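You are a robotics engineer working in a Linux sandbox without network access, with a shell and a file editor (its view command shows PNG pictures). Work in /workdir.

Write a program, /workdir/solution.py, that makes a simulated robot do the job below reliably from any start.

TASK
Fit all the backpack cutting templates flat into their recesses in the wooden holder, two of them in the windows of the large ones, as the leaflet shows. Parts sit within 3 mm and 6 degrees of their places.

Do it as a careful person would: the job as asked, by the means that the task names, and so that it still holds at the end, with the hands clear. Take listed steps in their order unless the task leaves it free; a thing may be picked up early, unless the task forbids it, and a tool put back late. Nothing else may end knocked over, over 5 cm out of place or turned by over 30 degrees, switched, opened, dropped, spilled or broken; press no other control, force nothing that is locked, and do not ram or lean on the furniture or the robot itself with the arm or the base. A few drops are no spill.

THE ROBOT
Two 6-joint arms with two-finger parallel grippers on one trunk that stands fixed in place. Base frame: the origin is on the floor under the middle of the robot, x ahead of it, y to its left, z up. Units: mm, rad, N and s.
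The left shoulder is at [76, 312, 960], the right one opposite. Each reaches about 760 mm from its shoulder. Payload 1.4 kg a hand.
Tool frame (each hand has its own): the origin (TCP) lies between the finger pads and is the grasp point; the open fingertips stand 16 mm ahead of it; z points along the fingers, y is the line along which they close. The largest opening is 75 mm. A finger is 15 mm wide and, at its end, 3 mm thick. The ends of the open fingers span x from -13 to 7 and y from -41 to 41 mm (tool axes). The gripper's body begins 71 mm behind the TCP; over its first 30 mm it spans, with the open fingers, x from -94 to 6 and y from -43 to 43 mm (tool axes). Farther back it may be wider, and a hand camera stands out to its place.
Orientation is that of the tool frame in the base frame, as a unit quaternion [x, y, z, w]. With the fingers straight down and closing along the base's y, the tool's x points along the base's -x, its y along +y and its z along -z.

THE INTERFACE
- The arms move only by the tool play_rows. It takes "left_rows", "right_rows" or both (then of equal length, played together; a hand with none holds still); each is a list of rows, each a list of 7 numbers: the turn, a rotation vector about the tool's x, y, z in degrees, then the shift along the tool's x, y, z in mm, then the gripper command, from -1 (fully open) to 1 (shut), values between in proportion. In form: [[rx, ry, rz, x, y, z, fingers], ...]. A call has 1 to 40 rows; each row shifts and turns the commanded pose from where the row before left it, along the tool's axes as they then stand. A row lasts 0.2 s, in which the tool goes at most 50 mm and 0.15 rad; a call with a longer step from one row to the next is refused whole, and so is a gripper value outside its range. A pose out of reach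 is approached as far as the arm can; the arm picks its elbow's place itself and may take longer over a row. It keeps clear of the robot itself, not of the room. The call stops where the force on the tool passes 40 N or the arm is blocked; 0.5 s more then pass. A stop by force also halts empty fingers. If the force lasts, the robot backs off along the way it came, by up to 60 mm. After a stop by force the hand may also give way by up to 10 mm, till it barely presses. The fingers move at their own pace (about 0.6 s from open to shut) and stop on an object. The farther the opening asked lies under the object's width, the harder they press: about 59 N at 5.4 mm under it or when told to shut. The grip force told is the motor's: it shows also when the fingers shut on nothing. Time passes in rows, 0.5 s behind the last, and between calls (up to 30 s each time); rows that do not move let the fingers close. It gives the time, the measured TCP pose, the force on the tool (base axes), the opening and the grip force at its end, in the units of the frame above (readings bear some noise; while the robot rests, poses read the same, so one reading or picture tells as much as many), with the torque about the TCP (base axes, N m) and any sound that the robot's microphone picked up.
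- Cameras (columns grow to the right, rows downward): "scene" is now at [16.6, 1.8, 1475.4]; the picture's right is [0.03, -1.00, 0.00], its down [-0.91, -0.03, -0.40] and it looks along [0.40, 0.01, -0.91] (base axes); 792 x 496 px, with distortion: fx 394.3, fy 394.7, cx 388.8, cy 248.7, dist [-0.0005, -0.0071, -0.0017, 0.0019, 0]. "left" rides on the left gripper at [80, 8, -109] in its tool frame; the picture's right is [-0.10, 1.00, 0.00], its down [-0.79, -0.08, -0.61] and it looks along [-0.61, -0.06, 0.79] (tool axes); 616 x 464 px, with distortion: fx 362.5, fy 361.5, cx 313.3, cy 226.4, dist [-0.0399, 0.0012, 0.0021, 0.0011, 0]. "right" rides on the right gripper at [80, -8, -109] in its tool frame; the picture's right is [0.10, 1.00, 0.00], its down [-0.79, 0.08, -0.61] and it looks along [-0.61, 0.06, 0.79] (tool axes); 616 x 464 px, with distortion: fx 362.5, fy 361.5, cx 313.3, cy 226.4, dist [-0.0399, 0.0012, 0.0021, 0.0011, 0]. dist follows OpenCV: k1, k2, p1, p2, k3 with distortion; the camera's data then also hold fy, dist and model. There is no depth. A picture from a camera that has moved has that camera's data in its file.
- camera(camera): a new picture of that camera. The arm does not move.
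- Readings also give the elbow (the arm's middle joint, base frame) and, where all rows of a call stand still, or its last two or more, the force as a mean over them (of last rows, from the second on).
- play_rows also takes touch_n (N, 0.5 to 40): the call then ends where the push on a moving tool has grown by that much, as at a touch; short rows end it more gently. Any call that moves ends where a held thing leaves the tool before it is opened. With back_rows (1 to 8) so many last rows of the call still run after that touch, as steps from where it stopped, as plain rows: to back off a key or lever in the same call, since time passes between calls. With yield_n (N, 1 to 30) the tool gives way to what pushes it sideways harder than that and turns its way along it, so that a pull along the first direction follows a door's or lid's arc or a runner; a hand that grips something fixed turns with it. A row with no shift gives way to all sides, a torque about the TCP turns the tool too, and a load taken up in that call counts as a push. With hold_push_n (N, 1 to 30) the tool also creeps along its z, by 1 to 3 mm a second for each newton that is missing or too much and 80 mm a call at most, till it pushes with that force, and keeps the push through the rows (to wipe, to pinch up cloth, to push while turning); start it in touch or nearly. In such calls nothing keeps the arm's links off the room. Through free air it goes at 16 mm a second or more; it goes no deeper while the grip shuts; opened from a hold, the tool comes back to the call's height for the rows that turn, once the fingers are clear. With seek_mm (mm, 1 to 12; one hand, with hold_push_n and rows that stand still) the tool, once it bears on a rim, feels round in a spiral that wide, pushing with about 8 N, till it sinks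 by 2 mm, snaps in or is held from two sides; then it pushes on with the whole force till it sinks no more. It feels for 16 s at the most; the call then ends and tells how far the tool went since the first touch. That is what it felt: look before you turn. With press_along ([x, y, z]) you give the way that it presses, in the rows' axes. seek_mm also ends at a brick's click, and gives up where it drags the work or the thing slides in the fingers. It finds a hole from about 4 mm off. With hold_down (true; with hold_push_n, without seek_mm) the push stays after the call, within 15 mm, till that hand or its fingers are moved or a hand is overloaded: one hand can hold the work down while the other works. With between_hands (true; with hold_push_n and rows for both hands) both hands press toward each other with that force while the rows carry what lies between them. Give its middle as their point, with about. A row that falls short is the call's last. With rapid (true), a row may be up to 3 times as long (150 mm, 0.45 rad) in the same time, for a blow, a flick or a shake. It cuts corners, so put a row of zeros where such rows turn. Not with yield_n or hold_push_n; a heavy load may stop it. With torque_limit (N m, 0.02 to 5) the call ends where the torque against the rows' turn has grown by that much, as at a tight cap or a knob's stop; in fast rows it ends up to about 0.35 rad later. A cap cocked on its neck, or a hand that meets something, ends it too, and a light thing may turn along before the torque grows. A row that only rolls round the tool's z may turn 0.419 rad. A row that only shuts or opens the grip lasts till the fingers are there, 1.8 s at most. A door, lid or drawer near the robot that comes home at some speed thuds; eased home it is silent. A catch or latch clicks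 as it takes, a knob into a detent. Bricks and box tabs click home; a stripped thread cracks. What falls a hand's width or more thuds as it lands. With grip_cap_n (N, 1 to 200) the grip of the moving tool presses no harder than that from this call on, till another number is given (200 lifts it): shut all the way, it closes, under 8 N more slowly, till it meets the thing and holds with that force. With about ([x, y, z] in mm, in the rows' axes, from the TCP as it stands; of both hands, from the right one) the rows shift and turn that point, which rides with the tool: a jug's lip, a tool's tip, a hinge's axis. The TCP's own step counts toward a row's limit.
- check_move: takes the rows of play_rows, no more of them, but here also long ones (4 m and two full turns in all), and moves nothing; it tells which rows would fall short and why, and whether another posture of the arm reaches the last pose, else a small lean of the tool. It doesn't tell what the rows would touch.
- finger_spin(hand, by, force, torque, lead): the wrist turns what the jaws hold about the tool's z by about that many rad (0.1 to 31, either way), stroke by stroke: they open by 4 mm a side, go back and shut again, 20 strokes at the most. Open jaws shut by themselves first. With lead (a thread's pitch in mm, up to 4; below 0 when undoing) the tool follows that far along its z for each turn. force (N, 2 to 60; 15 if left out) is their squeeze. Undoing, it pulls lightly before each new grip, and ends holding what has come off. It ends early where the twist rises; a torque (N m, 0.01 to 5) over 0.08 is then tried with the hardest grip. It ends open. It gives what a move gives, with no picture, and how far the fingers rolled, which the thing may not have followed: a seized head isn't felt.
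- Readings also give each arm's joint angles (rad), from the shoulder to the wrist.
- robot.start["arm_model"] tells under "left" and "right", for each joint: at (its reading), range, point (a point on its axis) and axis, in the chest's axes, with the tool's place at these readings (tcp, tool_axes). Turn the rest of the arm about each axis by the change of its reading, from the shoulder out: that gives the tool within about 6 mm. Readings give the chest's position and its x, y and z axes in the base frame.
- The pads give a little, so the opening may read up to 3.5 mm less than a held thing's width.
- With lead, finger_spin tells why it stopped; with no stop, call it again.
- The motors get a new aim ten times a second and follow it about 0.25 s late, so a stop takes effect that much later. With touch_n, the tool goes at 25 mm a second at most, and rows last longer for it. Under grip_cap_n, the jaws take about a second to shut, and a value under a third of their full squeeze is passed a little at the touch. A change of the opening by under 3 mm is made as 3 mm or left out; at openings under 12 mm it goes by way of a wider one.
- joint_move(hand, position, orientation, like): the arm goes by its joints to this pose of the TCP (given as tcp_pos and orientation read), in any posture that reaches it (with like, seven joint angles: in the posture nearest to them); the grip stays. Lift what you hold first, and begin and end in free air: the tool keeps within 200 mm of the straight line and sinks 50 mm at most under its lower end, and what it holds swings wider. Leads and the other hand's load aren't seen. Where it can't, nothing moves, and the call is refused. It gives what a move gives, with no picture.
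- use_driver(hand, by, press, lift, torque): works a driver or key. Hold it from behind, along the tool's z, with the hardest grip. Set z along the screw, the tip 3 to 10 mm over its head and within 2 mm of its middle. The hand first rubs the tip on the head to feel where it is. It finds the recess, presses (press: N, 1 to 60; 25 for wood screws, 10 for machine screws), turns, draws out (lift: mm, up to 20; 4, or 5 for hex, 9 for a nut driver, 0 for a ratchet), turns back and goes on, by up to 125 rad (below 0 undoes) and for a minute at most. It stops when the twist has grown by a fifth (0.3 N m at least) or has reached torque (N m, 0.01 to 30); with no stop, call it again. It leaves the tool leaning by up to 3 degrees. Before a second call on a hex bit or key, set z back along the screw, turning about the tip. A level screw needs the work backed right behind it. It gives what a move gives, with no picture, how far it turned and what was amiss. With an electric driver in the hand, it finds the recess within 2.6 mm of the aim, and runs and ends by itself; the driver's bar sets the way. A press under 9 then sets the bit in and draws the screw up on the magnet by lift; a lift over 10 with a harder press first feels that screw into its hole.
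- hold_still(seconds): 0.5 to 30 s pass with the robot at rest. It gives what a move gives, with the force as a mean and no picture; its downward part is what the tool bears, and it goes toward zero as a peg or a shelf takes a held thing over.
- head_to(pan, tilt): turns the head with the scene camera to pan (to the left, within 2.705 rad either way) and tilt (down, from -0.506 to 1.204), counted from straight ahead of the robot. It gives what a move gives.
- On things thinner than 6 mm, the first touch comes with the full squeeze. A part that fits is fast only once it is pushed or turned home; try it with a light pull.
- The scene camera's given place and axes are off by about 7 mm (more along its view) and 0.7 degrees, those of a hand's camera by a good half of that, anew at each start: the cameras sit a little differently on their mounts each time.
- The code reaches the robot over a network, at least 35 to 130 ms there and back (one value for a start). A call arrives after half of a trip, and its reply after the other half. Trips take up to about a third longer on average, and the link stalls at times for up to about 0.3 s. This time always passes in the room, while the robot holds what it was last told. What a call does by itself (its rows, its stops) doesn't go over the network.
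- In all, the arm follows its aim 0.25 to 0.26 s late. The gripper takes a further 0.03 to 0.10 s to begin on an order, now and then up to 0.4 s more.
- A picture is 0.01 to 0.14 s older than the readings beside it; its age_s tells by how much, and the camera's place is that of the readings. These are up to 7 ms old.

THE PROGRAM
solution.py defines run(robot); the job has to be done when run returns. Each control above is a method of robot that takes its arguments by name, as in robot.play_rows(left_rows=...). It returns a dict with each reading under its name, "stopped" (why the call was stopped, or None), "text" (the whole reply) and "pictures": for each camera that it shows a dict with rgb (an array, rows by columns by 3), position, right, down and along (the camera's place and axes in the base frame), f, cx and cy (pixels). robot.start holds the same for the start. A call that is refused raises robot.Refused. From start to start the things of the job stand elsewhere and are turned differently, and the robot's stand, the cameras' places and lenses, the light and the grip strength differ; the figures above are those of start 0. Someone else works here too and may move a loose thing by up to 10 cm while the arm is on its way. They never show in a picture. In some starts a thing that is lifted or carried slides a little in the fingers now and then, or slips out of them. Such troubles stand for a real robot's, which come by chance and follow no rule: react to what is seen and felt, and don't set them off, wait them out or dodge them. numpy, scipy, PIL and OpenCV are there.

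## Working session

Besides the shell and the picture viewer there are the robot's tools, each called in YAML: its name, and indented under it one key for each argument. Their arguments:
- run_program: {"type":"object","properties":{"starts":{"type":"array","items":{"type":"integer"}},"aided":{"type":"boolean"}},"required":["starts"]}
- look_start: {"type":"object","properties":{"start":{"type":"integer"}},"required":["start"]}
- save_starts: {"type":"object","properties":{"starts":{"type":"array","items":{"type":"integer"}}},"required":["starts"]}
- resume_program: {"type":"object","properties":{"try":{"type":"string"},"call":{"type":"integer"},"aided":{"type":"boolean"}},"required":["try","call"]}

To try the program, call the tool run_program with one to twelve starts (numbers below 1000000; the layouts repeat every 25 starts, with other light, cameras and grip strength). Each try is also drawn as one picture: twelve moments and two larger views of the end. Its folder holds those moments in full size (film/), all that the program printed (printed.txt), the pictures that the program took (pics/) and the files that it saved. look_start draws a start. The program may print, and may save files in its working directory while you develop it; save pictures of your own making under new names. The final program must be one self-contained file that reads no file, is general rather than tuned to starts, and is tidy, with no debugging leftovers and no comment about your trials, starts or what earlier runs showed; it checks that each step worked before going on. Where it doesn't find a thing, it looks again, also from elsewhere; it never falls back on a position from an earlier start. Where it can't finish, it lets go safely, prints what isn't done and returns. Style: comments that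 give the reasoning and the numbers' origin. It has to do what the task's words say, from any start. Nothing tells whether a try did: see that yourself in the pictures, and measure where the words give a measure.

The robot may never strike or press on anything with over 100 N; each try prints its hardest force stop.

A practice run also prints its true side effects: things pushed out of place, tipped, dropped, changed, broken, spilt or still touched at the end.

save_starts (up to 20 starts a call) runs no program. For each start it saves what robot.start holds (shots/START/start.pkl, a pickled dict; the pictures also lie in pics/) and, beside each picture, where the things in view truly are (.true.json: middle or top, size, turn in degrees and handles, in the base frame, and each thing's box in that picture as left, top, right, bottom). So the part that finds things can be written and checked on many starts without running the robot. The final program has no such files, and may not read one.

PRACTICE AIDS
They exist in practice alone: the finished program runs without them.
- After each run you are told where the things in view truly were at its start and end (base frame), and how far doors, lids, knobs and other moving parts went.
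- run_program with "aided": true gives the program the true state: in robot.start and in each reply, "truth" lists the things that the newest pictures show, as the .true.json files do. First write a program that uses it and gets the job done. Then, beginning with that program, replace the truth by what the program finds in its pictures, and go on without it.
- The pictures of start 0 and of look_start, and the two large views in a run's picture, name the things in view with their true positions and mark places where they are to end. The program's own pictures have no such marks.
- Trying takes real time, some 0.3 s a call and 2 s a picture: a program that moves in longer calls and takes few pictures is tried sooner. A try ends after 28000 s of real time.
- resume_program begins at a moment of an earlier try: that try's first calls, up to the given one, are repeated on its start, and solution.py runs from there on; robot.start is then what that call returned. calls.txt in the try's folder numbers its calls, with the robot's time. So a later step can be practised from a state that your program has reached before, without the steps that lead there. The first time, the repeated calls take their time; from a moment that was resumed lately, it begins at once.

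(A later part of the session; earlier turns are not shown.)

```bash
cd /workdir && cat src/p4*.py src/p5*.py
```

```text
# ------------------------------------------------------------------------------------ the room

def hull_cloud(corners, spacing):
    """Points on the surface of a convex body, about `spacing` apart."""
    corners = np.array(corners, float)
    points = []
    for a, b, c in corners[ConvexHull(corners).simplices]:
        n = int(max(norm(b - a), norm(c - a), norm(c - b)) / spacing) + 1
        points += [a + (b - a) * i / n + (c - a) * j / n for i in range(n + 1) for j in range(n + 1 - i)]
    points = np.r_[corners, points]
    first = np.unique((points / spacing).round(), axis=0, return_index=True)[1]
    return points[np.union1d(first, np.arange(len(corners)))]


TIP_CLOUD, ROOT_CLOUD = hull_cloud(FINGER_HULLS[0], 5), hull_cloud(FINGER_HULLS[1], 14)
# The gripper's body, the camera, and the wrist's motors.
BODY_CLOUD = np.concatenate([hull_cloud(grid(*box), 30) for box in (
    ((-94, 7), (-43, 43), (-101, -62)), ((72, 106), (-22, 22), (-136, -100)), ((-85, 0), (-42, 42), (-270, -101)))])


def hand_clouds(opening):
    """Points on the ends of the fingers, and on the rest of the hand."""
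    roots = both_fingers(ROOT_CLOUD[ROOT_CLOUD[:, 2] < -12], opening)
    return np.concatenate(both_fingers(TIP_CLOUD, opening)), np.concatenate(roots + [BODY_CLOUD])


class Room:
    """Height maps of the work place.

    `ground` is table, board and holder, `footing` the part of it that surely bears a thing, and
    `near` and `far` are all that stands in the way, widened by 2 and by 10 mm.
    """

    CELL, ORIGIN, SHAPE = 2.0, np.array([0.0, -1000.0]), (600, 1000)

    def __init__(self, holder, board, leaflet, templates):
        self.cells = self.ORIGIN + self.CELL * grid(*map(np.arange, self.SHAPE)).reshape(self.SHAPE + (2,))
        self.board, self.leaflet, self.table = board, leaflet, board[2, 3] - BOARD_HEIGHT
        self.levels = holder.pose[2, 3], board[2, 3], self.table
        self.ground = np.full(self.SHAPE, self.table, "f4")
        self.ground[(np.abs(self.local(board)) < BOARD_SIZE / 2).all(-1)] = board[2, 3]
        xy = self.local(holder.pose)
        on_holder = (np.abs(xy) < HOLDER_SIZE / 2).all(-1)
        self.ground[on_holder] = holder.pose[2, 3]
        footing, things = self.ground.copy(), self.ground.copy()
        for t in holder.templates:
            if not t.seated:
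                footing[on_holder] -= PLATE * (t.recess.outside(xy[on_holder]) < 0)
        # The leaflet is known only from the scene camera, so it gets a margin of 15 to 20 mm.
        x, y = np.moveaxis(self.local(leaflet) + [0, 20], -1, 0)
        behind = (np.abs(x) < LEAFLET_SIZE[0] / 2 + 15) & (y > 0)
        things[behind] = np.maximum(things[behind], self.table + np.minimum(y[behind] / np.tan(LEAFLET_LEAN), 300))
        for t in templates:
            if t.pose is not None:
                body = carry(t.pose, np.r_[t.points, at_height(t.face, PLATE), [(0, 0, KNOB_TOP)]])
                np.maximum.at(things, self.index(body), body[:, 2])
        self.footing = cv2.erode(footing, disc(3))
        self.near, self.far = cv2.dilate(things, disc(3)), cv2.dilate(things, disc(11))
        xy = grid(np.arange(-450, 451, 10.0), np.arange(-140, 141, 10.0))
        around = carry(board, at_height(xy, 0))
        self.plain = around[self.far[self.index(around)] < board[2, 3] + 1]

    def local(self, pose):
        return (self.cells - pose[:2, 3]) @ pose[:2, :2]

    def index(self, points):
        cell = np.clip(((points[..., :2] - self.ORIGIN) / self.CELL).round().astype(int), 0, np.array(self.SHAPE) - 1)
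        return cell[..., 0], cell[..., 1]

    def height(self, points):
        return self.ground[self.index(points)]

    def may_lie(self, point):
        """Whether a point is on the table within a hand's length of the board, and not on the leaflet."""
        x, y, _ = carry(inv(self.board), point[None])[0]
        aside, behind, _ = carry(inv(self.leaflet), point[None])[0]
        return abs(x) < 620 and -200 < y < 260 and (behind < 0 or abs(aside) > LEAFLET_SIZE[0] / 2 + 10)

    def above(self, poses, cloud, heights):
        points = carry(poses, cloud)
        return (points[..., 2] - heights[self.index(points)]).min(-1)

    def clearance(self, tools, opening):
        """Free height under the ends of the fingers, and under the rest of the hand."""
        tips, rest = hand_clouds(opening)
        return self.above(tools, tips, self.near), self.above(tools, rest, self.far)

    def way_out(self, t):
        """The shortest step that draws a template clear of the board, which has a gap under its edges."""
        plate = carry(inv(self.board) @ t.pose, t.plate_points)
        low = plate[plate[:, 2] < -BOARD_HEIGHT / 2, :2]
        ways = rot(2, np.arange(4) * np.pi / 2)[:, :2, 0]
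        steps = (np.abs(ways) @ BOARD_SIZE / 2 + 8 - low @ ways.T).max(0, initial=0)
        return self.board[:3, :2] @ ways[steps.argmin()] * min(steps.min(), t.size)

    def resting_places(self, t, attitude):
        """Poses in this attitude that board or holder bear safely, with 10 mm free all round."""
        x, y, turn = grid(np.arange(-380, 381, 12.0), np.arange(-95, 96, 12.0), np.arange(0, 360, 15) * DEG).T
        body = np.r_[t.plate_points[::3], at_height(t.face[::3], 0), t.knob_points[::3]]
        body = carry(attitude, body)
        poses = self.board @ shift(x, y, 0) @ rot(2, turn)
        cells = self.index(carry(poses, body))
        level = self.far[cells].max(1)
        borne = self.footing[cells] > level[:, None] - 1
        good = borne.all(1)
        if lean(attitude) == 0:
            # A flat plate may bridge and overhang, if it is borne on every side of its middle.
            sides = (body - t.middle) @ rot(2, np.arange(8) * np.pi / 4)[:, :3, 0].T > 0.3 * t.size
            good |= (borne.astype("f4") @ sides > 1).all(1)
        good &= level > self.table + 1
        return shift(0, 0, level[good] - self.board[2, 3] - body[:, 2].min()) @ poses[good] @ attitude

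# -------------------------------------------------------------------------------------- the arms

WIDE_OPEN = 75.0


class Trouble(Exception):
    """A step did not work as planned."""


class Missing(Trouble):
    """A template has been sought everywhere in vain."""


class Arm:
    """One arm with its camera: where it truly is, and how to bring it where it should be.

    The readings differ from the truth by an offset in each joint and by a shift of the whole arm.
    Both are learnt from pictures of the holder.
    """

    ERRORS = np.r_[np.array([1, 1, 1, 4, 3, 4]) * DEG, spread(15, 1)]
    # How far friction leaves each joint short of its command, as measured in free air.
    DEAD_BAND = np.array([0.2, 0.8, 0.3, 0.15, 0.3, 0.25]) * DEG
    SHOULDER, SIDES = np.eye(6)[1], np.array([1, 1, 1, -1, 1, 1])

    def __init__(self, robot, name, side):
        self.robot, self.name, self.side = robot, name, side
        self.read(robot.start)
        self.command, self.in_step, self.aperture = self.reading, False, WIDE_OPEN
        self.mount = inv(self.reading) @ View(robot.start["pictures"][name]).pose
        self.forget()
        self.lag = self.DEAD_BAND
        self.held = self.in_hand = self.width = None
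        self.parking = backward(side, shift(230, 500 * side, 985) @ DOWN)   # out of the scene camera's way

    def read(self, reply):
        self.joints = np.delete(reply[self.name + "_joint angles"], 2)
        self.reading = forward(self.side, self.joints)
        # The joints are told in steps of 0.1 degrees, the position more finely.
        self.finer = reply[self.name + "_tcp_pos"] - self.reading[:3, 3]
        self.reading[:3, 3] += self.finer
        self.opening = reply[self.name + "_width"]
        self.force = np.array(reply[self.name + "_ft_force"])

    # ---- calibration

    def forget(self):
        self.errors, self.doubt, self.sightings = np.zeros(12), np.diag(self.ERRORS ** 2), []

    def base(self, errors):
        return shift(shoulder(self.side)) @ to_pose(errors[..., 6:]) @ shift(-shoulder(self.side))

    def tool_at(self, joints, errors=None):
        errors = self.errors if errors is None else errors
        return self.base(errors) @ forward(self.side, joints + errors[..., :6])

    def joints_for(self, tools):
        """Joint readings at which the tool truly is at these poses, and their margin to the limits."""
        true = backward(self.side, inv(self.base(self.errors)) @ tools)
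        return true - self.errors[:6], np.minimum(slack(true), slack(true - self.errors[:6]))

    @property
    def tool(self):
        return shift(self.finer) @ self.tool_at(self.joints)

    def learn(self, camera):
        """Add a camera pose measured on the holder, and solve for the arm's errors anew."""
        self.sightings.append((self.joints, shift(-self.finer) @ camera))
        joints, cameras = map(np.array, zip(*self.sightings))
        tools = cameras @ inv(self.mount)
        noise = spread(1.0, 0.2)   # play in the joints, which no reading shows
        for _ in range(4):
            trials = self.errors + np.r_[np.zeros((1, 12)), np.diag(self.ERRORS) * 1e-3]
            misses = (to_six(inv(tools) @ self.tool_at(joints, trials[:, None])) / noise).reshape(13, -1)
            slope = (misses[1:] - misses[0]) / (self.ERRORS[:, None] * 1e-3)
            weight = np.repeat(1 / (1 + (misses[0].reshape(-1, 6) ** 2).sum(1) / 50), 6)
            self.doubt = np.linalg.inv(slope * weight @ slope.T + firm(self.ERRORS))
            self.errors = self.errors - self.doubt @ (slope * weight @ misses[0] + firm(self.ERRORS) @ self.errors)

    def possible_cameras(self, count):
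        errors = RNG.multivariate_normal(self.errors, self.doubt, count)
        return self.tool_at(self.joints, errors) @ scatter(count, 1.5, 0.3) @ self.mount

    def look(self):
        view = View(self.robot.camera(camera=self.name)["pictures"][self.name])
        view.pose = self.tool @ self.mount
        return view

    def hide_hand(self, view):
        half = self.opening / 2 + 27
        carriage = grid((8, -94), (-half, half), (-62, -110))
        for body in [carriage] + [hull for half_finger in FINGER_HULLS for hull in both_fingers(half_finger, self.opening)]:
            view.hide(carry(inv(self.mount), body))
        return view

    # ---- motion

    def play(self, path, **options):
        """Command a row for each set of joint angles."""
        grip = float(np.clip(1 - 2 * self.aperture / WIDE_OPEN, -1, 1))
        poses = forward(self.side, np.array(path))
        for chunk in np.split(poses, range(40, len(poses), 40)):
            steps = to_six(inv(np.r_[self.command[None], chunk[:-1]]) @ chunk)
            rows = np.c_[steps[:, 3:] / DEG, steps[:, :3], np.full(len(chunk), grip)]
            reply = self.robot.play_rows(**{self.name + "_rows": rows.tolist()}, **options)
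            self.read(reply)
            self.command = chunk[-1]
            stop = reply["stopped"] or ("out of reach" if "out of reach" in reply["text"] else None)
            if stop:
                # The robot has changed its commanded pose, to somewhere near the measured one.
                self.command, self.in_step = self.reading, False
                raise Trouble(f"the {self.name} arm was stopped: {stop}")

    @property
    def aim(self):
        return backward(self.side, self.command)

    def between(self, start, end, speed):
        """Joint angles from after `start` to `end`, so that a row stays under `speed` mm and 0.12 rad."""
        line = forward(self.side, np.linspace(start, end, 21))
        steps = to_six(inv(line[:-1]) @ line[1:])
        rows = 20 * max(norm(steps[:, :3]).max() / speed, norm(steps[:, 3:]).max() / min(0.12, speed / 150))
        return list(np.linspace(start, end, int(rows) + 2)[1:])

    def jump(self, joints):
        """Go by the robot's own joint move, which also fixes the commanded pose anew."""
        T = forward(self.side, joints)
        self.read(self.robot.joint_move(hand=self.name, position=T[:3, 3].tolist(), like=np.insert(joints, 2, 0).tolist(),
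                                        orientation=Rotation.from_matrix(T[:3, :3]).as_quat().tolist()))
        self.command, self.in_step = T, True

    def shortfall(self, room, route):
        """By how much a route lacks room. Near its ends it may be as tight as they are; elsewhere it needs 25 mm."""
        tools = self.tool_at(np.array(route[:1] + [q for a, b in zip(route, route[1:]) for q in self.between(a, b, 8)]))
        free = np.minimum(*room.clearance(tools, max(self.opening, self.aperture)))
        if self.held:
            free = np.minimum(free, room.above(tools @ self.in_hand, self.held.points, room.far) + 8)
        wanted = [min(free[i], 20) - 3 + 0.25 * norm(tools[:, :3, 3] - tools[i, :3, 3]) for i in (0, -1)]
        return (np.minimum(np.minimum(*wanted), 25) - free).max()

    def travel(self, room, goal):
        """Go to joint angles by the lowest clear way: straight, or raised and drawn back at the ends."""
        if not self.in_step:
            self.jump(self.joints)
        start = self.aim
        raises = np.array([[0, 0, 0, 0, 0, 0], [0, -0.05, 0, 0.02, 0, 0], [0, -0.11, 0, 0.05, 0, 0],
                           [0, -0.2, 0.05, 0.05, 0, 0], [0, -0.35, 0.25, 0.05, 0, 0], [0, -0.65, 0.7, -0.1, 0, 0]])
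        tried = []
        for i, j in sorted(grid(*[np.arange(len(raises))] * 2), key=lambda ij: (max(ij), sum(ij))):
            up, over = np.clip([start + raises[i], goal + raises[j]], JOINT_LOW + 0.03, JOINT_HIGH - 0.03)
            route = [start] + [up] * min(i, 1) + [over] * min(j, 1) + [goal]
            tried.append((self.shortfall(room, route), route))
            if tried[-1][0] <= 0:
                break
        route = min(tried, key=lambda way: way[0])[1]
        path = [q for a, b in zip(route, route[1:]) for q in self.between(a, b, 30)]
        # Slow down at the end and lead by the dead band, so that the arm arrives and stays there.
        lead = self.DEAD_BAND * np.clip((goal - route[-2]) / (2 * DEG), -1, 1)
        last = path[-2] if len(path) > 1 else start
        self.play(path[:-1] + [(last + 2 * goal) / 3, goal + lead, goal + lead, goal])

    def glide(self, target, speed=8):
        """A short straight move in which each joint is led by its dead band from the start."""
        now, goal = self.joints_for(np.array([self.tool, target]))[0]
        lead = np.sign(goal - now) * self.DEAD_BAND * (np.abs(goal - now) > 0.05 * DEG)
        path = [now + lead * 0.7] + [q + lead for q in self.between(now, goal, speed)] + [goal + lead, goal]
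        self.play(self.between(self.aim, path[0], 30)[:-1] + path)

    def settle(self, target, mm):
        """Glide to a pose, and up to twice more while the readings miss it by over `mm`."""
        for _ in range(3):
            self.glide(target)
            miss = to_six(inv(self.tool) @ target)
            if norm(miss[:3]) < mm and norm(miss[3:]) < mm * 0.5 * DEG:
                return

    def poise(self, target, height):
        """Stop `height` mm above a pose, so that the shoulder alone can lower the tool through it.

        The other five joints always come to their places from the same side. That takes up their
        play, and friction leaves each short by the same amount, which the readings tell.
        """
        exact = self.joints_for(target)[0]
        for _ in range(3):
            above = exact + self.SIDES * self.lag - self.dip(target, height) - 2 * self.DEAD_BAND * self.SHOULDER
            run_up = self.SIDES * (2 * self.lag + 0.4 * DEG) * (1 - self.SHOULDER)
            raised = self.aim + self.SHOULDER * np.minimum(0, above - self.aim)
            self.play(self.between(self.aim, raised, 15) + self.between(raised, above - run_up, 15)
                      + [above - share * run_up for share in (1, 0.6, 0.25, 0)])
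            short = (exact - self.joints_for(self.tool)[0]) * (1 - self.SHOULDER)
            self.lag = np.clip(self.lag + self.SIDES * short, 0, 1.5 * DEG)
            log("  poise", self.SIDES * short / DEG, self.lag / DEG, round(norm((self.tool_at(exact - short) - target)[:2, 3]), 2))
            if norm((self.tool_at(exact - short) - target)[:2, 3]) < 0.7:
                return

    def dip(self, tool, mm):
        """The turn of the shoulder that lowers a tool by so much."""
        return self.SHOULDER * mm / norm((tool[:3, 3] - shoulder(self.side))[:2])

    def lower(self, target, beyond):
        """From 12 mm above it, go down through a pose as exactly as the arm can, and `beyond` mm farther.

        The shoulder's lag, the largest, then changes only the time of passing. As the shoulder's way
        is an arc, the way is straight from 4 mm under the pose on.
        """
        self.poise(target, 12)
        through, deep = self.joints_for(np.array([target, shift(0, 0, 4 - beyond) @ target]))[0]
        through = np.where(self.SHOULDER, through + self.DEAD_BAND, self.aim) + self.dip(target, 4)
        deep = through + deep - self.joints_for(target)[0]
        self.play(self.between(self.aim, through, 8) + [through, (through + deep) / 2, deep])
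        log("  read", sixd(inv(target) @ self.tool))

    def grip(self, aperture, **options):
        self.aperture = aperture
        self.play([self.aim], **options)
```

```bash
cd /workdir && cat src/p6*.py src/p7*.py
```

```text
# ------------------------------------------------------------------------- finding the templates

# Two axes across the grey of log RGB. Shade moves a colour only a little in their plane.
CHROMA = np.array([[1, -1, 0] / np.sqrt(2), [1, 1, -2] / np.sqrt(6)], "f4")
LYING_FLAT = firm(spread([15, 15, 2.5], [0.5, 0.5, 20]))
LYING_ANYHOW = firm(spread(10, 15))
SURE, LIKELY, FAINT = 0.62, 0.3, 0.2   # merits: beyond doubt, enough if two pictures agree, worth a look
FLAT_BONUS = 0.08   # a free fit has three more ways to please the picture than a flat one


def soften(image, sigma):
    """A wide blur, at a quarter of the size."""
    return blur(cv2.resize(image.astype("f4"), None, fx=0.25, fy=0.25, interpolation=cv2.INTER_AREA), sigma / 4)


class Finder:
    """Looks for templates anywhere in a hand camera's picture: by colour first, then by their edges."""

    def __init__(self, view, room, aim):
        self.view, self.room, self.aim, self.eye = view, room, aim, view.pose[:3, 3]
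        self.scale = view.picture["f"] / norm(self.eye - aim)   # pixels per mm
        smooth = blur(view.solid, 1.2)
        self.grey, chroma = smooth.mean(2), smooth @ CHROMA.T
        # Board and table are grey, so their tint is that of the light and the camera.
        uv = view.pixels(room.plain)
        uv = uv[sample(view.free, uv) > 0.99]
        self.chroma = chroma - (np.median(sample(chroma, uv), 0) if len(uv) > 20 else 0)

    def tint(self, t):
        """For each pixel, how well it suits the template's plate (0 to 1)."""
        if t.colour in (WHITE, BLACK):
            shade = self.grey - np.log(110) if t.colour == WHITE else np.log(190) - self.grey
            return (np.clip(3 - norm(self.chroma) / 0.1, 0, 1) * np.clip(shade / 0.3, 0, 1)).astype("f4")
        hue, strength = t.colour
        along, across = np.moveaxis(self.chroma @ rot(2, hue * DEG)[:2, :2] / strength, -1, 0)
        return (np.clip(2 * (along - 2 * np.abs(across)), 0, 1) * np.clip(4.5 - 2 * along, 0, 1)).astype("f4")

    def on_ground(self, uv):
        ray = self.view.ray(uv)
        for level in self.room.levels:
            spot = self.eye + ray * (level + PLATE - self.eye[2]) / min(ray[2], -0.1)
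            if self.room.height(spot) > level - 1:
                break
        return spot

    def spots(self, t, tint):
        """Places on the ground where the template may be, the likeliest first."""
        view, size = self.view, t.size * self.scale
        if t.colour in (WHITE, BLACK):
            # Board and table are as white and as black, but only a thing has edges that run all ways.
            edge = np.clip(view.contrast / 0.05 - 0.4, 0, 1) * cv2.erode(view.free, disc(7))
            clue = soften(edge, 8 * self.scale) - norm(soften(view.grain * edge[..., None], 8 * self.scale))
            clue *= soften(tint * view.free, 8 * self.scale) * soften(norm(self.chroma) < 0.2, 8 * self.scale) ** 2
        else:
            clue = soften(tint * view.free, size / 2.5) - soften(tint * view.free, size)
        peaks = np.argwhere((clue == cv2.dilate(clue, disc(size / 4))) & (clue > max(0.03, 0.25 * clue.max())))
        return [self.on_ground(peak[::-1] * 4 + 1.5) for peak in peaks[np.argsort(-clue[tuple(peaks.T)])]]

    def laid(self, t, attitudes, spot):
        """Poses, in the camera's frame, that rest on the ground about in line with `spot`."""
        aside = at_height(RNG.normal(size=(len(attitudes), 2)), 0)
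        rays = spot + aside * t.size / 4 - self.eye
        ground = self.room.height(spot + aside[::-1] * t.size / 2)
        offset = attitudes[:, :3, :3] @ t.middle
        height = ground + offset[:, 2] - carry(attitudes, t.points[t.hull.vertices])[..., 2].min(1)
        where = self.eye + rays * ((height - self.eye[2]) / rays[:, 2])[:, None]
        return inv(self.view.pose) @ shift(where - offset) @ attitudes

    def coloured(self, t, T, tint):
        uv = self.view.project(carry(T, t.inner))
        seen = sample(self.view.free, uv)
        return (sample(tint, uv) * seen).sum(1) / (0.8 * seen.sum(1) + 0.2 * len(t.inner))

    def varied(self, t, poses, count, flat):
        """Offspring of good poses: slid, tilted or turned round, since a fit can catch on half the edges."""
        mm, degrees = ([t.size / 6] * 2 + [0], [0, 0, 6]) if flat else ([t.size / 6] * 2 + [3], [18, 18, 10])
        turns = [rot(2, np.pi), rot(2, np.pi / 2)] + ([] if flat else [rot(0, np.pi), rot(1, np.pi)])
        turns = np.array(turns + [np.eye(4)] * 5)
        moves = turns[RNG.integers(len(turns), size=count)] @ scatter(count, mm, degrees)
        return poses[np.arange(count) % len(poses)] @ shift(t.middle) @ moves @ shift(-t.middle)

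    def judge(self, t, tint):
        def merit(T, share, visible):
            # A quarter of any edges are met by chance; the more are met beyond that, the surer the pose.
            poses = self.view.pose @ T
            gap = self.room.above(poses, t.points[t.hull.vertices], self.room.ground)
            likely = np.where(lean(poses) > 155 * DEG, 0.5, 1) / (1 + (gap / 12) ** 4)
            on_holder = self.room.height(poses[:, :3, 3]) > self.room.levels[0] - 1
            if on_holder.any():
                likely[on_holder] *= np.clip(self.view.score(T[on_holder], t.marks, 3, 1.0)[0] / 0.2 - 0.75, 0, 1)
            return (share - 0.25) / 0.75 * visible / 0.55 * np.minimum(0.4 + self.coloured(t, T, tint), 1) * likely
        return merit

    def breed(self, t, guesses, flat, tint):
        view, prior, judge = self.view, LYING_FLAT if flat else LYING_ANYHOW, self.judge(t, tint)
        poses, merits = np.zeros((0, 4, 4)), np.zeros(0)
        for _ in range(3 if flat else 4):
            fitted, gained = view.sift(guesses, guesses, t.edges, prior, (8, 8, 5, 3), 4.0, judge)
            poses, merits = np.r_[poses, fitted], np.r_[merits, gained]
            order = np.argsort(-merits)[:60]
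            marks = carry(poses[order], [(0, 0, 0), (0, 0, KNOB_TOP)])
            twin = np.tril(norm(marks[:, None] - marks).max(-1) < 3, -1).any(1)
            order = order[~twin][:12]
            poses, merits = poses[order], merits[order]
            guesses = self.varied(t, poses[:8], 64 if flat else 200, flat)
        T, merit = view.best_fit(poses, t.edges, prior, judge=judge)
        return view.pose @ T, merit + FLAT_BONUS * flat

    def search(self, t, radius, lowest=0):
        """The best pose within `radius` of the aim, and its merit. `lowest` 1 leaves the holder out."""
        tint, neutral = self.tint(t), t.colour in (WHITE, BLACK)
        spots = [s for s in self.spots(t, tint) if self.room.may_lie(s) and norm(s - self.aim) < radius
                 and self.room.height(s) < self.room.levels[lowest] + 1]
        found = [(None, 0.0)]
        for flat in (True, False):
            for spot in spots[:4 if neutral else 3]:
                attitudes = rot(2, RNG.uniform(0, 2 * np.pi, 1500)) if flat else t.attitudes(3000)
                guesses = self.laid(t, attitudes, spot)
                if not neutral:
                    colour = self.coloured(t, guesses, tint)
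                    if colour.max() < 0.4:
                        continue
                    guesses = guesses[np.argsort(-colour)]
                found.append(self.breed(t, guesses[:200 if flat else 600], flat, tint))
                if flat and found[-1][1] > SURE:
                    return found[-1]
        return max(found, key=lambda f: f[1])

    def check(self, t, pose):
        """Fit a pose known from another picture, to within the error of the arms: pose and merit."""
        flat = lean(pose) < 3 * DEG
        deviations = spread([4, 4, 2.5], [0.5, 0.5, 3]) if flat else spread(3.5, 4)
        T = inv(self.view.pose) @ pose
        guesses = T @ to_pose(RNG.normal(size=(120, 6)) * deviations)
        T, merit = self.view.best_fit(guesses, t.edges, firm(deviations), T, judge=self.judge(t, self.tint(t)))
        return self.view.pose @ T, merit + FLAT_BONUS * flat


# -------------------------------------------------------------------------------------- planning
# Costs share one scale: 1 is a joint 0.1 rad from its limit, or a hand that leans by 25 degrees.

APPROACH, LIFT = 40.0, 32.0   # straight runs to a grasp and up from it; the lift clears other knobs
SPARE = 16.0                  # how much wider than their load the fingers open
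REGRASP_COST = 2.5
TOPPLED = 70 * DEG            # a plate that leans more than this rests on its knob


def hand_clears(t, grasps, width):
    """Whether the hand, opened a little, stays 2 mm off the template's plate and knob."""
    points = carry(grasps, np.concatenate(hand_clouds(width + 5)))
    hit = np.abs(points[..., 2] - PLATE / 2) < PLATE / 2 + 2.2
    hit[hit] = t.covers(points[hit][:, :2], 2)
    hit |= (norm(points[..., :2]) < KNOB_RADIUS + 2) & (np.abs(points[..., 2] - KNOB_TOP / 2) < KNOB_TOP / 2 + 2)
    return ~hit.any(1)


def grasps_of(t):
    """Ways to hold a template: tool poses in its frame, the widths between the pads, and costs."""
    # The pads meet a thing 7 mm from their ends, or 4 mm where it lies too low for that.
    turn, pitch, shallow = grid(np.arange(0, 360, 7.5) * DEG, np.arange(-120, 121, 7.5) * DEG, (0, 1)).T
    hands = rot(1, -pitch) @ DOWN @ shift(-1, 0, -9 - 3.5 * shallow)
    found, left = [], np.ones(len(turn), bool)
    for height in (15.8, 17.0, 18.2, 19.4, 20.6):   # on the knob, as low as the plate lets the fingers go
        poses = shift(0, 0, height) @ rot(2, turn) @ hands
        good = left.copy()
        good[left] = hand_clears(t, poses[left], 2 * KNOB_RADIUS)
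        found.append((poses[good], 2 * KNOB_RADIUS, 0.25 * (height - 15.8) + 1.5 * shallow[good]))
        left &= ~good
    # A toppled template may also be taken by two parallel edges of its plate.
    for out in t.outline.out:
        ends = (t.rim @ out).min(), (t.rim @ out).max()
        if (t.outline.out @ out).min() < -0.999 and np.ptp(ends) < WIDE_OPEN - 2 * SPARE:
            for aside in (-4, 0, 4):
                pads = rot(2, np.arctan2(*out[::-1]) - np.pi / 2) @ shift(aside, np.mean(ends), PLATE / 2)
                poses = pads @ hands[turn == 0]
                good = hand_clears(t, poses, np.ptp(ends))
                found.append((poses[good], np.ptp(ends), 0.5 + abs(aside) / 8 + shallow[turn == 0][good]))
    return (np.concatenate([f[0] for f in found]), np.concatenate([np.full(len(f[0]), f[1]) for f in found]),
            np.concatenate([f[2] for f in found]))


def strain(arm, tools):
    """The cost of working at tool poses. Near its limits an arm is coarse and has no room to correct."""
    margin = arm.joints_for(tools)[1]
    near = margin > 0.06
    for way in (shift(0, 0, LIFT) @ tools[near], tools[near] @ shift(0, 0, -APPROACH)):
        margin[near] = np.minimum(margin[near], arm.joints_for(way)[1] + 0.02)
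    return np.where(margin > 0.06, 0.1 / np.maximum(margin, 0.06), np.inf)


def low_view(arm, tools, least):
    """The cost of a camera that looks at the fingertips from less than `least` above the level."""
    sight = unit(tools[:, :3, :3] @ (arm.mount[:3, 3] - [0, 0, 9]))
    return (np.maximum(least - np.arcsin(sight[:, 2]), 0) / (10 * DEG)) ** 2


class Planner:
    """Chooses for one template the arm, the grasp, and whether to set it down on the way."""

    def __init__(self, arms, room, t, seat):
        self.arms, self.room, self.t = arms, room, t
        self.seats = seat @ rot(2, 2 * np.pi * np.arange(t.turns) / t.turns)
        t.grasps = t.grasps or grasps_of(t)
        self.grasps, self.widths, self.costs = t.grasps
        self.to_seat = {arm: self.seating(arm, self.grasps, self.widths).min(0) for arm in arms}
        self.flat_places = self.toppled_places = None

    def work(self, arm, tools, widths):
        """Strain, and a cost for little room. The fingertips may just touch, the rest keeps 5 mm off."""
        cost = strain(arm, tools)
        for width in np.unique(widths):
            these = np.isfinite(cost) & (widths == width)
            tips, rest = np.minimum(*(self.room.clearance(tools[these] @ shift(0, 0, -back), width + SPARE)
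                                      for back in (0, APPROACH / 2)))
            cost[these] += np.where((tips > -1) & (rest > 5), np.exp(-tips / 2) + 3 * np.exp(-rest / 6), np.inf)
        return cost

    def taking(self, arm, tools, widths):
        return self.work(arm, tools, widths) + low_view(arm, tools, 22 * DEG)

    def seating(self, arm, grasps, widths):
        """Costs by seat and grasp. Aiming at a recess needs a steeper view than taking a knob."""
        costs = np.array([self.work(arm, seat @ grasps, widths) for seat in self.seats])
        return costs + ((np.pi - lean(grasps)) / (27 * DEG)) ** 2 + low_view(arm, grasps, 33 * DEG)

    def rated(self, poses, finishing, count):
        """Resting places with the cost of going on from each, given each arm's costs after a grasp."""
        poses = RNG.permutation(poses)[:count]
        onward = np.full(len(poses), np.inf)
        for arm in self.arms:
            costs = finishing[arm] + self.costs
            for i in np.argsort(costs)[:60]:
                if np.isfinite(costs[i]):
                    tools = poses @ self.grasps[i]
                    onward = np.minimum(onward, costs[i] + strain(arm, tools) + low_view(arm, tools, 22 * DEG))
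        # The plain board is a better ground than the holder with its recesses.
        onward += self.room.height(poses[:, :3, 3]) > self.room.board[2, 3] + 1
        best = np.argsort(onward)[:count // 2]
        return poses[best], onward[best]

    def releases(self, arm, grasps, widths, before, places, may_tilt):
        """For each grasp the best way found to set the template down: cost, pose let go in, pose at rest.

        If the hand can't lean far enough, it lets go with the plate tilted on an edge, by up to 40
        degrees. That is short of the template's balance, so it settles flat.
        """
        places, onward = places
        result = np.full(len(grasps), np.inf), np.zeros((len(grasps), 4, 4)), np.zeros((len(grasps), 4, 4))
        usable = np.flatnonzero(np.isfinite(before))
        if len(usable) and len(places):
            i, j = RNG.choice(usable, 60000), RNG.integers(len(places), size=60000)
            away = unit(grasps[:, :2, 2])
            edge = rot(2, np.arctan2(*away.T[::-1])) @ shift((away @ self.t.rim.T).max(1), 0, 0)
            tilt = np.clip(np.pi - lean(grasps)[i] - RNG.uniform(20, 60, len(i)) * DEG, 0, 40 * DEG) * may_tilt
            poses = places[j] @ edge[i] @ rot(1, tilt) @ inv(edge)[i]
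            costs = REGRASP_COST + before[i] + onward[j] + (tilt / (25 * DEG)) ** 2
            order = np.argsort(costs + strain(arm, poses @ grasps[i]))[:5000]
            costs[order] += self.work(arm, poses[order] @ grasps[i[order]], widths[i[order]])
            order = order[np.argsort(-costs[order])]
            for out, values in zip(result, (costs[order], poses[order], places[j[order]])):
                out[i[order]] = values
        return result

    def laying_flat(self, arm, grasps, widths, before):
        if self.flat_places is None:
            self.flat_places = self.rated(self.room.resting_places(self.t, np.eye(4)), self.to_seat, 4000)
        return self.releases(arm, grasps, widths, before, self.flat_places, True)

    def moving_toppled(self, arm, grasps, widths, before):
        """Like laying_flat, but the template stays toppled, where a better grasp can reach it."""
        if self.toppled_places is None:
            attitude = shift(-self.t.pose[:3, 3]) @ self.t.pose
            lying = shift(0, 0, -carry(attitude, self.t.points)[:, 2].min()) @ attitude @ self.grasps
            tips, rest = (carry(lying, cloud)[..., 2].min(1) for cloud in hand_clouds(2 * KNOB_RADIUS + SPARE))
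            clear = np.where((tips > 0) & (rest > 8), np.exp(-tips / 2), np.inf)
            finishing = {a: self.laying_flat(a, self.grasps, self.widths, clear)[0] for a in self.arms}
            self.toppled_places = self.rated(self.room.resting_places(self.t, attitude), finishing, 4000)
        return self.releases(arm, grasps, widths, before, self.toppled_places, False)

    def detours(self):
        """The ways to set the template down, each with the least that it can cost."""
        ways = [(self.laying_flat, REGRASP_COST + 1), (self.moving_toppled, 2 * REGRASP_COST + 3)]
        return ways if lean(self.t.pose) > TOPPLED else ways[:1]

    def pick(self):
        """Arm, grasp and width for the template as it lies, or None. Tool poses that have failed count against."""
        tools = self.t.pose @ self.grasps
        again = sum(3 * (norm(tools[:, :3, :3] - T[:3, :3]).max(1) < 0.3) for T in self.t.failures)
        taking = {arm: self.taking(arm, tools, self.widths) + self.costs + again for arm in self.arms}
        costs = np.array([taking[arm] + self.to_seat[arm] for arm in self.arms])
        for way, least in self.detours():
            if costs.min() > least:
                costs = np.minimum(costs, [way(arm, self.grasps, self.widths, taking[arm])[0] for arm in self.arms])
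        if not np.isfinite(costs.min()):
            return None
        which, i = np.unravel_index(costs.argmin(), costs.shape)
        self.debug = costs.min()
        return self.arms[which], self.grasps[i], self.widths[i]

    def put(self, arm):
        """For the grasp in hand: the turn in which to seat it, or else the poses of its setting down."""
        held = arm, inv(arm.in_hand)[None], np.array([arm.width])
        costs = self.seating(*held)[:, 0]
        best = costs.min(), rot(2, 2 * np.pi * costs.argmin() / self.t.turns), None
        for way, least in self.detours():
            if best[0] > least:
                cost, release, rest = (a[0] for a in way(*held, np.zeros(1)))
                if cost < best[0]:
                    best = cost, None, (release, rest)
        return best[1:] if np.isfinite(best[0]) else (None, (self.t.pose, self.t.pose))
```

```bash
cd /workdir && sed -n 1,250p src/p8*.py
```

```text
# --------------------------------------------------------------------------------------- the job

GRIP_FORCE = 25    # holds a knob firmly, yet lets a plate right itself when it is pressed home
HOLDER_SEEN = 0.45  # the share of the holder's edges that must be met; chance meets about a quarter


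def level(T):
    return shift(T[:3, 3]) @ rot(2, heading(T))


def apart(t, a, b):
    """The farthest that a point of the template lies from its twin in another pose."""
    return norm(carry(a, t.points) - carry(b, t.points)).max()


def nearest_twin(t, pose, to):
    """Of the poses that look alike, because the outline is symmetric, the one nearest to another."""
    return min((pose @ rot(2, 2 * np.pi * k / t.turns) for k in range(t.turns)), key=lambda T: apart(t, T, to))


class Job:
    def __init__(self, robot):
        self.robot = robot
        self.templates = make_templates()
        self.holder = Holder(self.templates)
        self.arms = [Arm(robot, "left", 1), Arm(robot, "right", -1)]
        self.board = self.leaflet = self.busy = None

    def room(self, without=None):
        loose = [t for t in self.templates if t is not without and not any(arm.held is t for arm in self.arms)]
        return Room(self.holder, self.board, self.leaflet, loose)

    def arm_for(self, spot):
        return self.arms[int(spot[1] < 0)]

    def use(self, arm):
        """Only one arm is over the table at a time; None parks both."""
        if self.busy and self.busy is not arm:
            self.busy.travel(self.room(), self.busy.parking)
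        self.busy = arm

    # ---- the holder, which is the reference for everything else

    def move_holder(self, pose):
        for t in self.templates:
            if t.seated:
                t.pose = pose @ inv(self.holder.pose) @ t.pose
        self.holder.pose = pose

    def overview(self):
        """Find the holder with the scene camera, and the first time also the board and the leaflet."""
        self.use(None)
        x, y, z, turn = grid(np.arange(320, 720, 18.0), np.arange(-320, 321, 18.0), (745, 785, 825),
                             np.arange(0, 360, 12) * DEG).T
        for pan, tilt in ((0, 1.0), (0.3, 0.85), (-0.3, 0.85)):
            self.robot.head_to(pan=pan, tilt=tilt)
            view = View(self.robot.camera(camera="scene")["pictures"]["scene"], thinnest=1)
            guesses = search_holder(view, self.holder, inv(view.pose) @ shift(x, y, z) @ rot(2, turn),
                                    to_six(scatter(1000, [15, 15, 25], [0, 0, 8])))
            T, score = view.best_fit(guesses[:6], self.holder.edges, firm(spread([20, 20, 15], [0.7, 0.7, 10])), step=3)
            log("overview", score, sixd(view.pose @ T))
            if score > HOLDER_SEEN:
                break
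        else:
            raise Trouble("the holder is not in sight")
        self.move_holder(level(view.pose @ T))
        if self.board is None:
            view.pose = self.holder.pose @ inv(T)
            view.hide(carry(T, at_height(self.holder.outline.sample(10)[0], 0)), 4)
            under = self.holder.pose @ shift(0, 0, -HOLDER_HEIGHT)
            board, score = view.refit(sheet_edges(BOARD_SIZE), under, under @ scatter(600, [50, 30, 0.5], [0.1, 0.1, 6]), 600)
            self.board = level(board)
            upright = shift(0, 0, -BOARD_HEIGHT) @ rot(0, np.pi / 2 - LEAFLET_LEAN) @ shift(0, LEAFLET_SIZE[1] / 2, 0)
            foot = self.board @ shift(0, BOARD_SIZE[1] / 2 + 25, 0)
            leaflet, share = view.refit(sheet_edges(LEAFLET_SIZE), foot @ upright,
                                        foot @ scatter(600, [80, 15, 1], [0.5, 0.1, 2]) @ upright, 600)
            self.leaflet = level(leaflet @ inv(upright))
            log("board", score, sixd(inv(self.holder.pose) @ self.board), "leaflet", share, sixd(inv(self.board) @ self.leaflet))

    def fit_holder(self, arm, view, doubt):
        """The holder's pose in a hand's picture, or None. `doubt` are random moves that it may have made."""
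        expected = self.holder.pose
        possible = view.pose @ inv(arm.possible_cameras(len(doubt))) @ expected @ doubt
        pose, score = view.refit(self.holder.edges, expected, possible, 12, step=3)
        if score < HOLDER_SEEN + 0.1:
            errors = to_six(inv(expected) @ possible)
            guesses = search_holder(view, self.holder, inv(view.pose) @ possible, errors)
            T, wider = view.best_fit(guesses, self.holder.edges, np.linalg.inv(np.cov(errors.T)),
                                     inv(view.pose) @ expected, step=3)
            log("  wide holder", score, wider)
            pose, score = max((pose, score), (view.pose @ T, wider), key=lambda found: found[1])
        log("  holder", round(score, 2), sixd(inv(expected) @ pose))
        return pose if score > HOLDER_SEEN else None

    def register(self, arm, view):
        """Correct a picture's place by the holder in it; if the holder has been moved, follow it."""
        unmasked = view.free.copy()
        for t in self.templates:
            if t.seated:
                view.hide(carry(inv(view.pose) @ t.pose, t.knob_points))
        pose = self.fit_holder(arm, view, scatter(4000, [3, 3, 1], [0.1, 0.1, 0.7]))
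        view.free = unmasked
        if pose is None:
            before = self.holder.pose
            self.overview()
            raise Trouble(f"the holder was sought anew, {norm((self.holder.pose - before)[:3, 3]):.0f} mm from its place")
        if norm((pose - self.holder.pose)[:2, 3]) > 7 or abs(heading(inv(pose) @ self.holder.pose)) > 2 * DEG:
            self.move_holder(shift(*pose[:2, 3], self.holder.pose[2, 3]) @ rot(2, heading(pose)))
        view.pose = self.holder.pose @ inv(pose) @ view.pose

    def calibrate(self, arm):
        """Look at the holder from postures as unlike as possible, beginning high above it."""
        nominal, mounts = arm.mount, []
        arm.forget()
        postures = [(60, 0, 15, 190), (110, -70, 10, 150), (90, 70, 10, 150), (0, 0, 45, 150), (150, 0, -5, 130),
                    (120, -30, 20, 190), (60, 30, 30, 190)]
        for along, swing, tilt, distance in postures:
            spot = self.holder.pose[:3, 3] + [-10, arm.side * along, 0]
            view = self.look_at(spot, swing, tilt, distance, arm)
            mount, score = find_mount(View(view.picture), nominal, arm.opening)
            log("  mount", score, sixd(inv(nominal) @ mount))
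            if score > 0.4:
                mounts.append(to_six(inv(nominal) @ mount))
                arm.mount = nominal @ to_pose(np.median(mounts, 0))
            pose = self.fit_holder(arm, view, scatter(6000, 0.5, 0.1))
            if pose is not None:
                arm.learn(self.holder.pose @ inv(pose) @ view.pose)
            if len(arm.sightings) >= 5:
                break
        log("calibrated", arm.name, arm.errors[:6] / DEG, arm.errors[6:9])
        if len(arm.sightings) < 3:
            raise Trouble(f"the {arm.name} hand's camera does not find the holder")

    # ---- looking for templates

    def look_at(self, spot, swing=0, tilt=0, distance=140, arm=None):
        """A picture of a spot, with the hand swung and tilted by about so many degrees."""
        arm = arm or self.arm_for(spot)
        self.use(arm)
        room = self.room()
        yaw, pitch, extra = grid(np.arange(-90, 91, 10) * DEG, np.arange(-15, 66, 5) * DEG, (0, 50, 100, 200)).T
        azimuth = np.arctan2(*(spot - shoulder(arm.side))[1::-1])
        tools = shift(spot) @ rot(2, azimuth + yaw) @ rot(1, -pitch) @ DOWN @ shift(10, 0, -distance - extra)
        joints, margin = arm.joints_for(tools)
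        cost = np.abs(yaw / DEG - swing) + 2 * np.abs(pitch / DEG - tilt) + extra
        cost[(margin < 0.08) | (np.minimum(*room.clearance(tools, WIDE_OPEN)) < 40)] = np.inf
        if not np.isfinite(cost.min()):
            raise Trouble("a place is out of the cameras' reach")
        arm.aperture = WIDE_OPEN
        arm.travel(room, joints[cost.argmin()])
        return arm.hide_hand(arm.look())

    def study(self, t, spot):
        """Look at a spot from several sides, till two pictures agree on how the template lies there."""
        t.hints = [hint for hint in t.hints if norm(hint[1] - spot) > 30]
        finders, poses = [], []
        # For each picture: its side, the agreement that is enough, and the least that is worth going on.
        for swing, tilt, enough, least in ((0, 0, 1, -1), (60, 20, LIKELY + 0.1, 0.12), (-60, 20, LIKELY, 0.12),
                                           (0, 35, LIKELY - 0.02, 1)):
            finders.append(Finder(self.look_at(spot, swing, tilt, 115), self.room(t), spot))
            pose, merit = finders[-1].search(t, 70)
            log("  study", t.name, round(merit, 2), pose is not None and (sixd(pose)[:3], round(lean(pose) / DEG)))
            if merit > SURE and lean(pose) < 3 * DEG:
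                t.pose = pose
                return
            if merit > FAINT:
                poses.append(pose)
            if len(finders) > 1:
                if not poses:
                    return
                checks = [sorted((f.check(t, pose) for f in finders), key=lambda fit: -fit[1]) for pose in poses]
                (first, best), (second, agreement) = max(checks, key=lambda fits: fits[0][1] + 2 * fits[1][1])[:2]
                log("  agree", round(best, 2), round(agreement, 2), round(lean(first) / DEG), round(lean(second) / DEG))
                if agreement > enough:
                    t.pose = first @ to_pose(to_six(inv(first) @ second) / 2)
                    return
                if agreement < least and best < LIKELY + 0.05:
                    return

    def spots(self, columns, rows):
        """Places on the ground, given in the board's frame."""
        room = self.room()
        spots = carry(self.board, at_height(grid(columns, rows), 0))
        return [at_height(spot[:2], room.height(spot)) for spot in spots if room.may_lie(spot)]

    def scan(self, spot, templates, lowest=0):
        """Seek templates in one picture of a spot. What isn't beyond doubt is noted as a hint."""
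        finder = Finder(self.look_at(spot), self.room(), spot)
        for t in templates:
            pose, merit = finder.search(t, 160, lowest)
            log("  scan", t.name, round(merit, 2), round(lean(pose) / DEG), pose[:3, 3].round()) if merit > FAINT else 0
            if merit > SURE and lean(pose) < 3 * DEG:
                t.pose = pose
            elif merit > FAINT:
                t.hints = sorted(t.hints + [(merit, t.place(pose))], key=lambda hint: -hint[0])

    def survey(self):
        """Take stock, so that the arms know what is in their way: go round the board, then follow the hints."""
        for side in (1, -1):
            for x, y in ((90, -135), (275, -110), (275, 0), (275, 110), (410, 110), (410, 0), (410, -110)):
                lost = [t for t in self.templates if t.pose is None]
                for spot in self.spots([x * side], [y]) if lost else []:
                    self.scan(spot, lost, lowest=1)
        for t in self.templates:
            if t.pose is None and t.hints:
                self.study(t, t.hints[0][1])

    def find(self, t):
        """Follow the best hints; when only weak ones are left, go over the table first, nearest places first."""
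        centre = t.hints[0][1] if t.hints else self.holder.pose[:3, 3]
        sweep = sorted(self.spots(np.arange(-490, 491, 140), (-130, -20, 90, 200)), key=lambda s: norm(s - centre))
        studied = []
        while t.pose is None:
            least = min(FAINT + 0.05 * len(studied), LIKELY + 0.1) if sweep else FAINT
            fresh = [spot for merit, spot in t.hints if merit > least and all(norm(spot - old) > 30 for old in studied)]
            if fresh and len(studied) < 12:
                studied.append(fresh[0])
                self.study(t, fresh[0])
            elif sweep:
                self.scan(sweep.pop(0), [t])
            else:
                raise Missing("it is nowhere to be seen")

    def lose(self, t, spot, why):
        t.pose, t.seated, t.hints = None, False, [(1, spot)]
        raise Trouble(why)

    # ---- taking a template

    def look_again(self, arm, t):
        """From just over the template, see whether it still lies as thought."""
        spot = t.place(t.pose)
        finder = Finder(arm.hide_hand(arm.look()), self.room(t), spot)
        pose, merit = finder.check(t, t.pose)
        other, better = finder.search(t, 150) if merit < SURE + 0.1 else (None, 0)
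        log("  again", round(merit, 2), sixd(inv(t.pose) @ pose), round(better, 2),
            other is not None and sixd(inv(t.pose) @ nearest_twin(t, other, pose)))
        if better > max(merit + 0.1, FAINT):
            if better < SURE and apart(t, nearest_twin(t, other, pose), pose) > 10:
                self.lose(t, t.place(other), "it lies otherwise than thought")
            pose = nearest_twin(t, other, pose)
        elif merit < FAINT:
            self.lose(t, spot, "it is no longer there")
        t.pose = pose

    def see_load(self, arm, view, sunk=False):
        """Measure how the held template sits in the fingers, and mask it in the picture."""
        t, tool = arm.held, view.pose @ inv(arm.mount)
```

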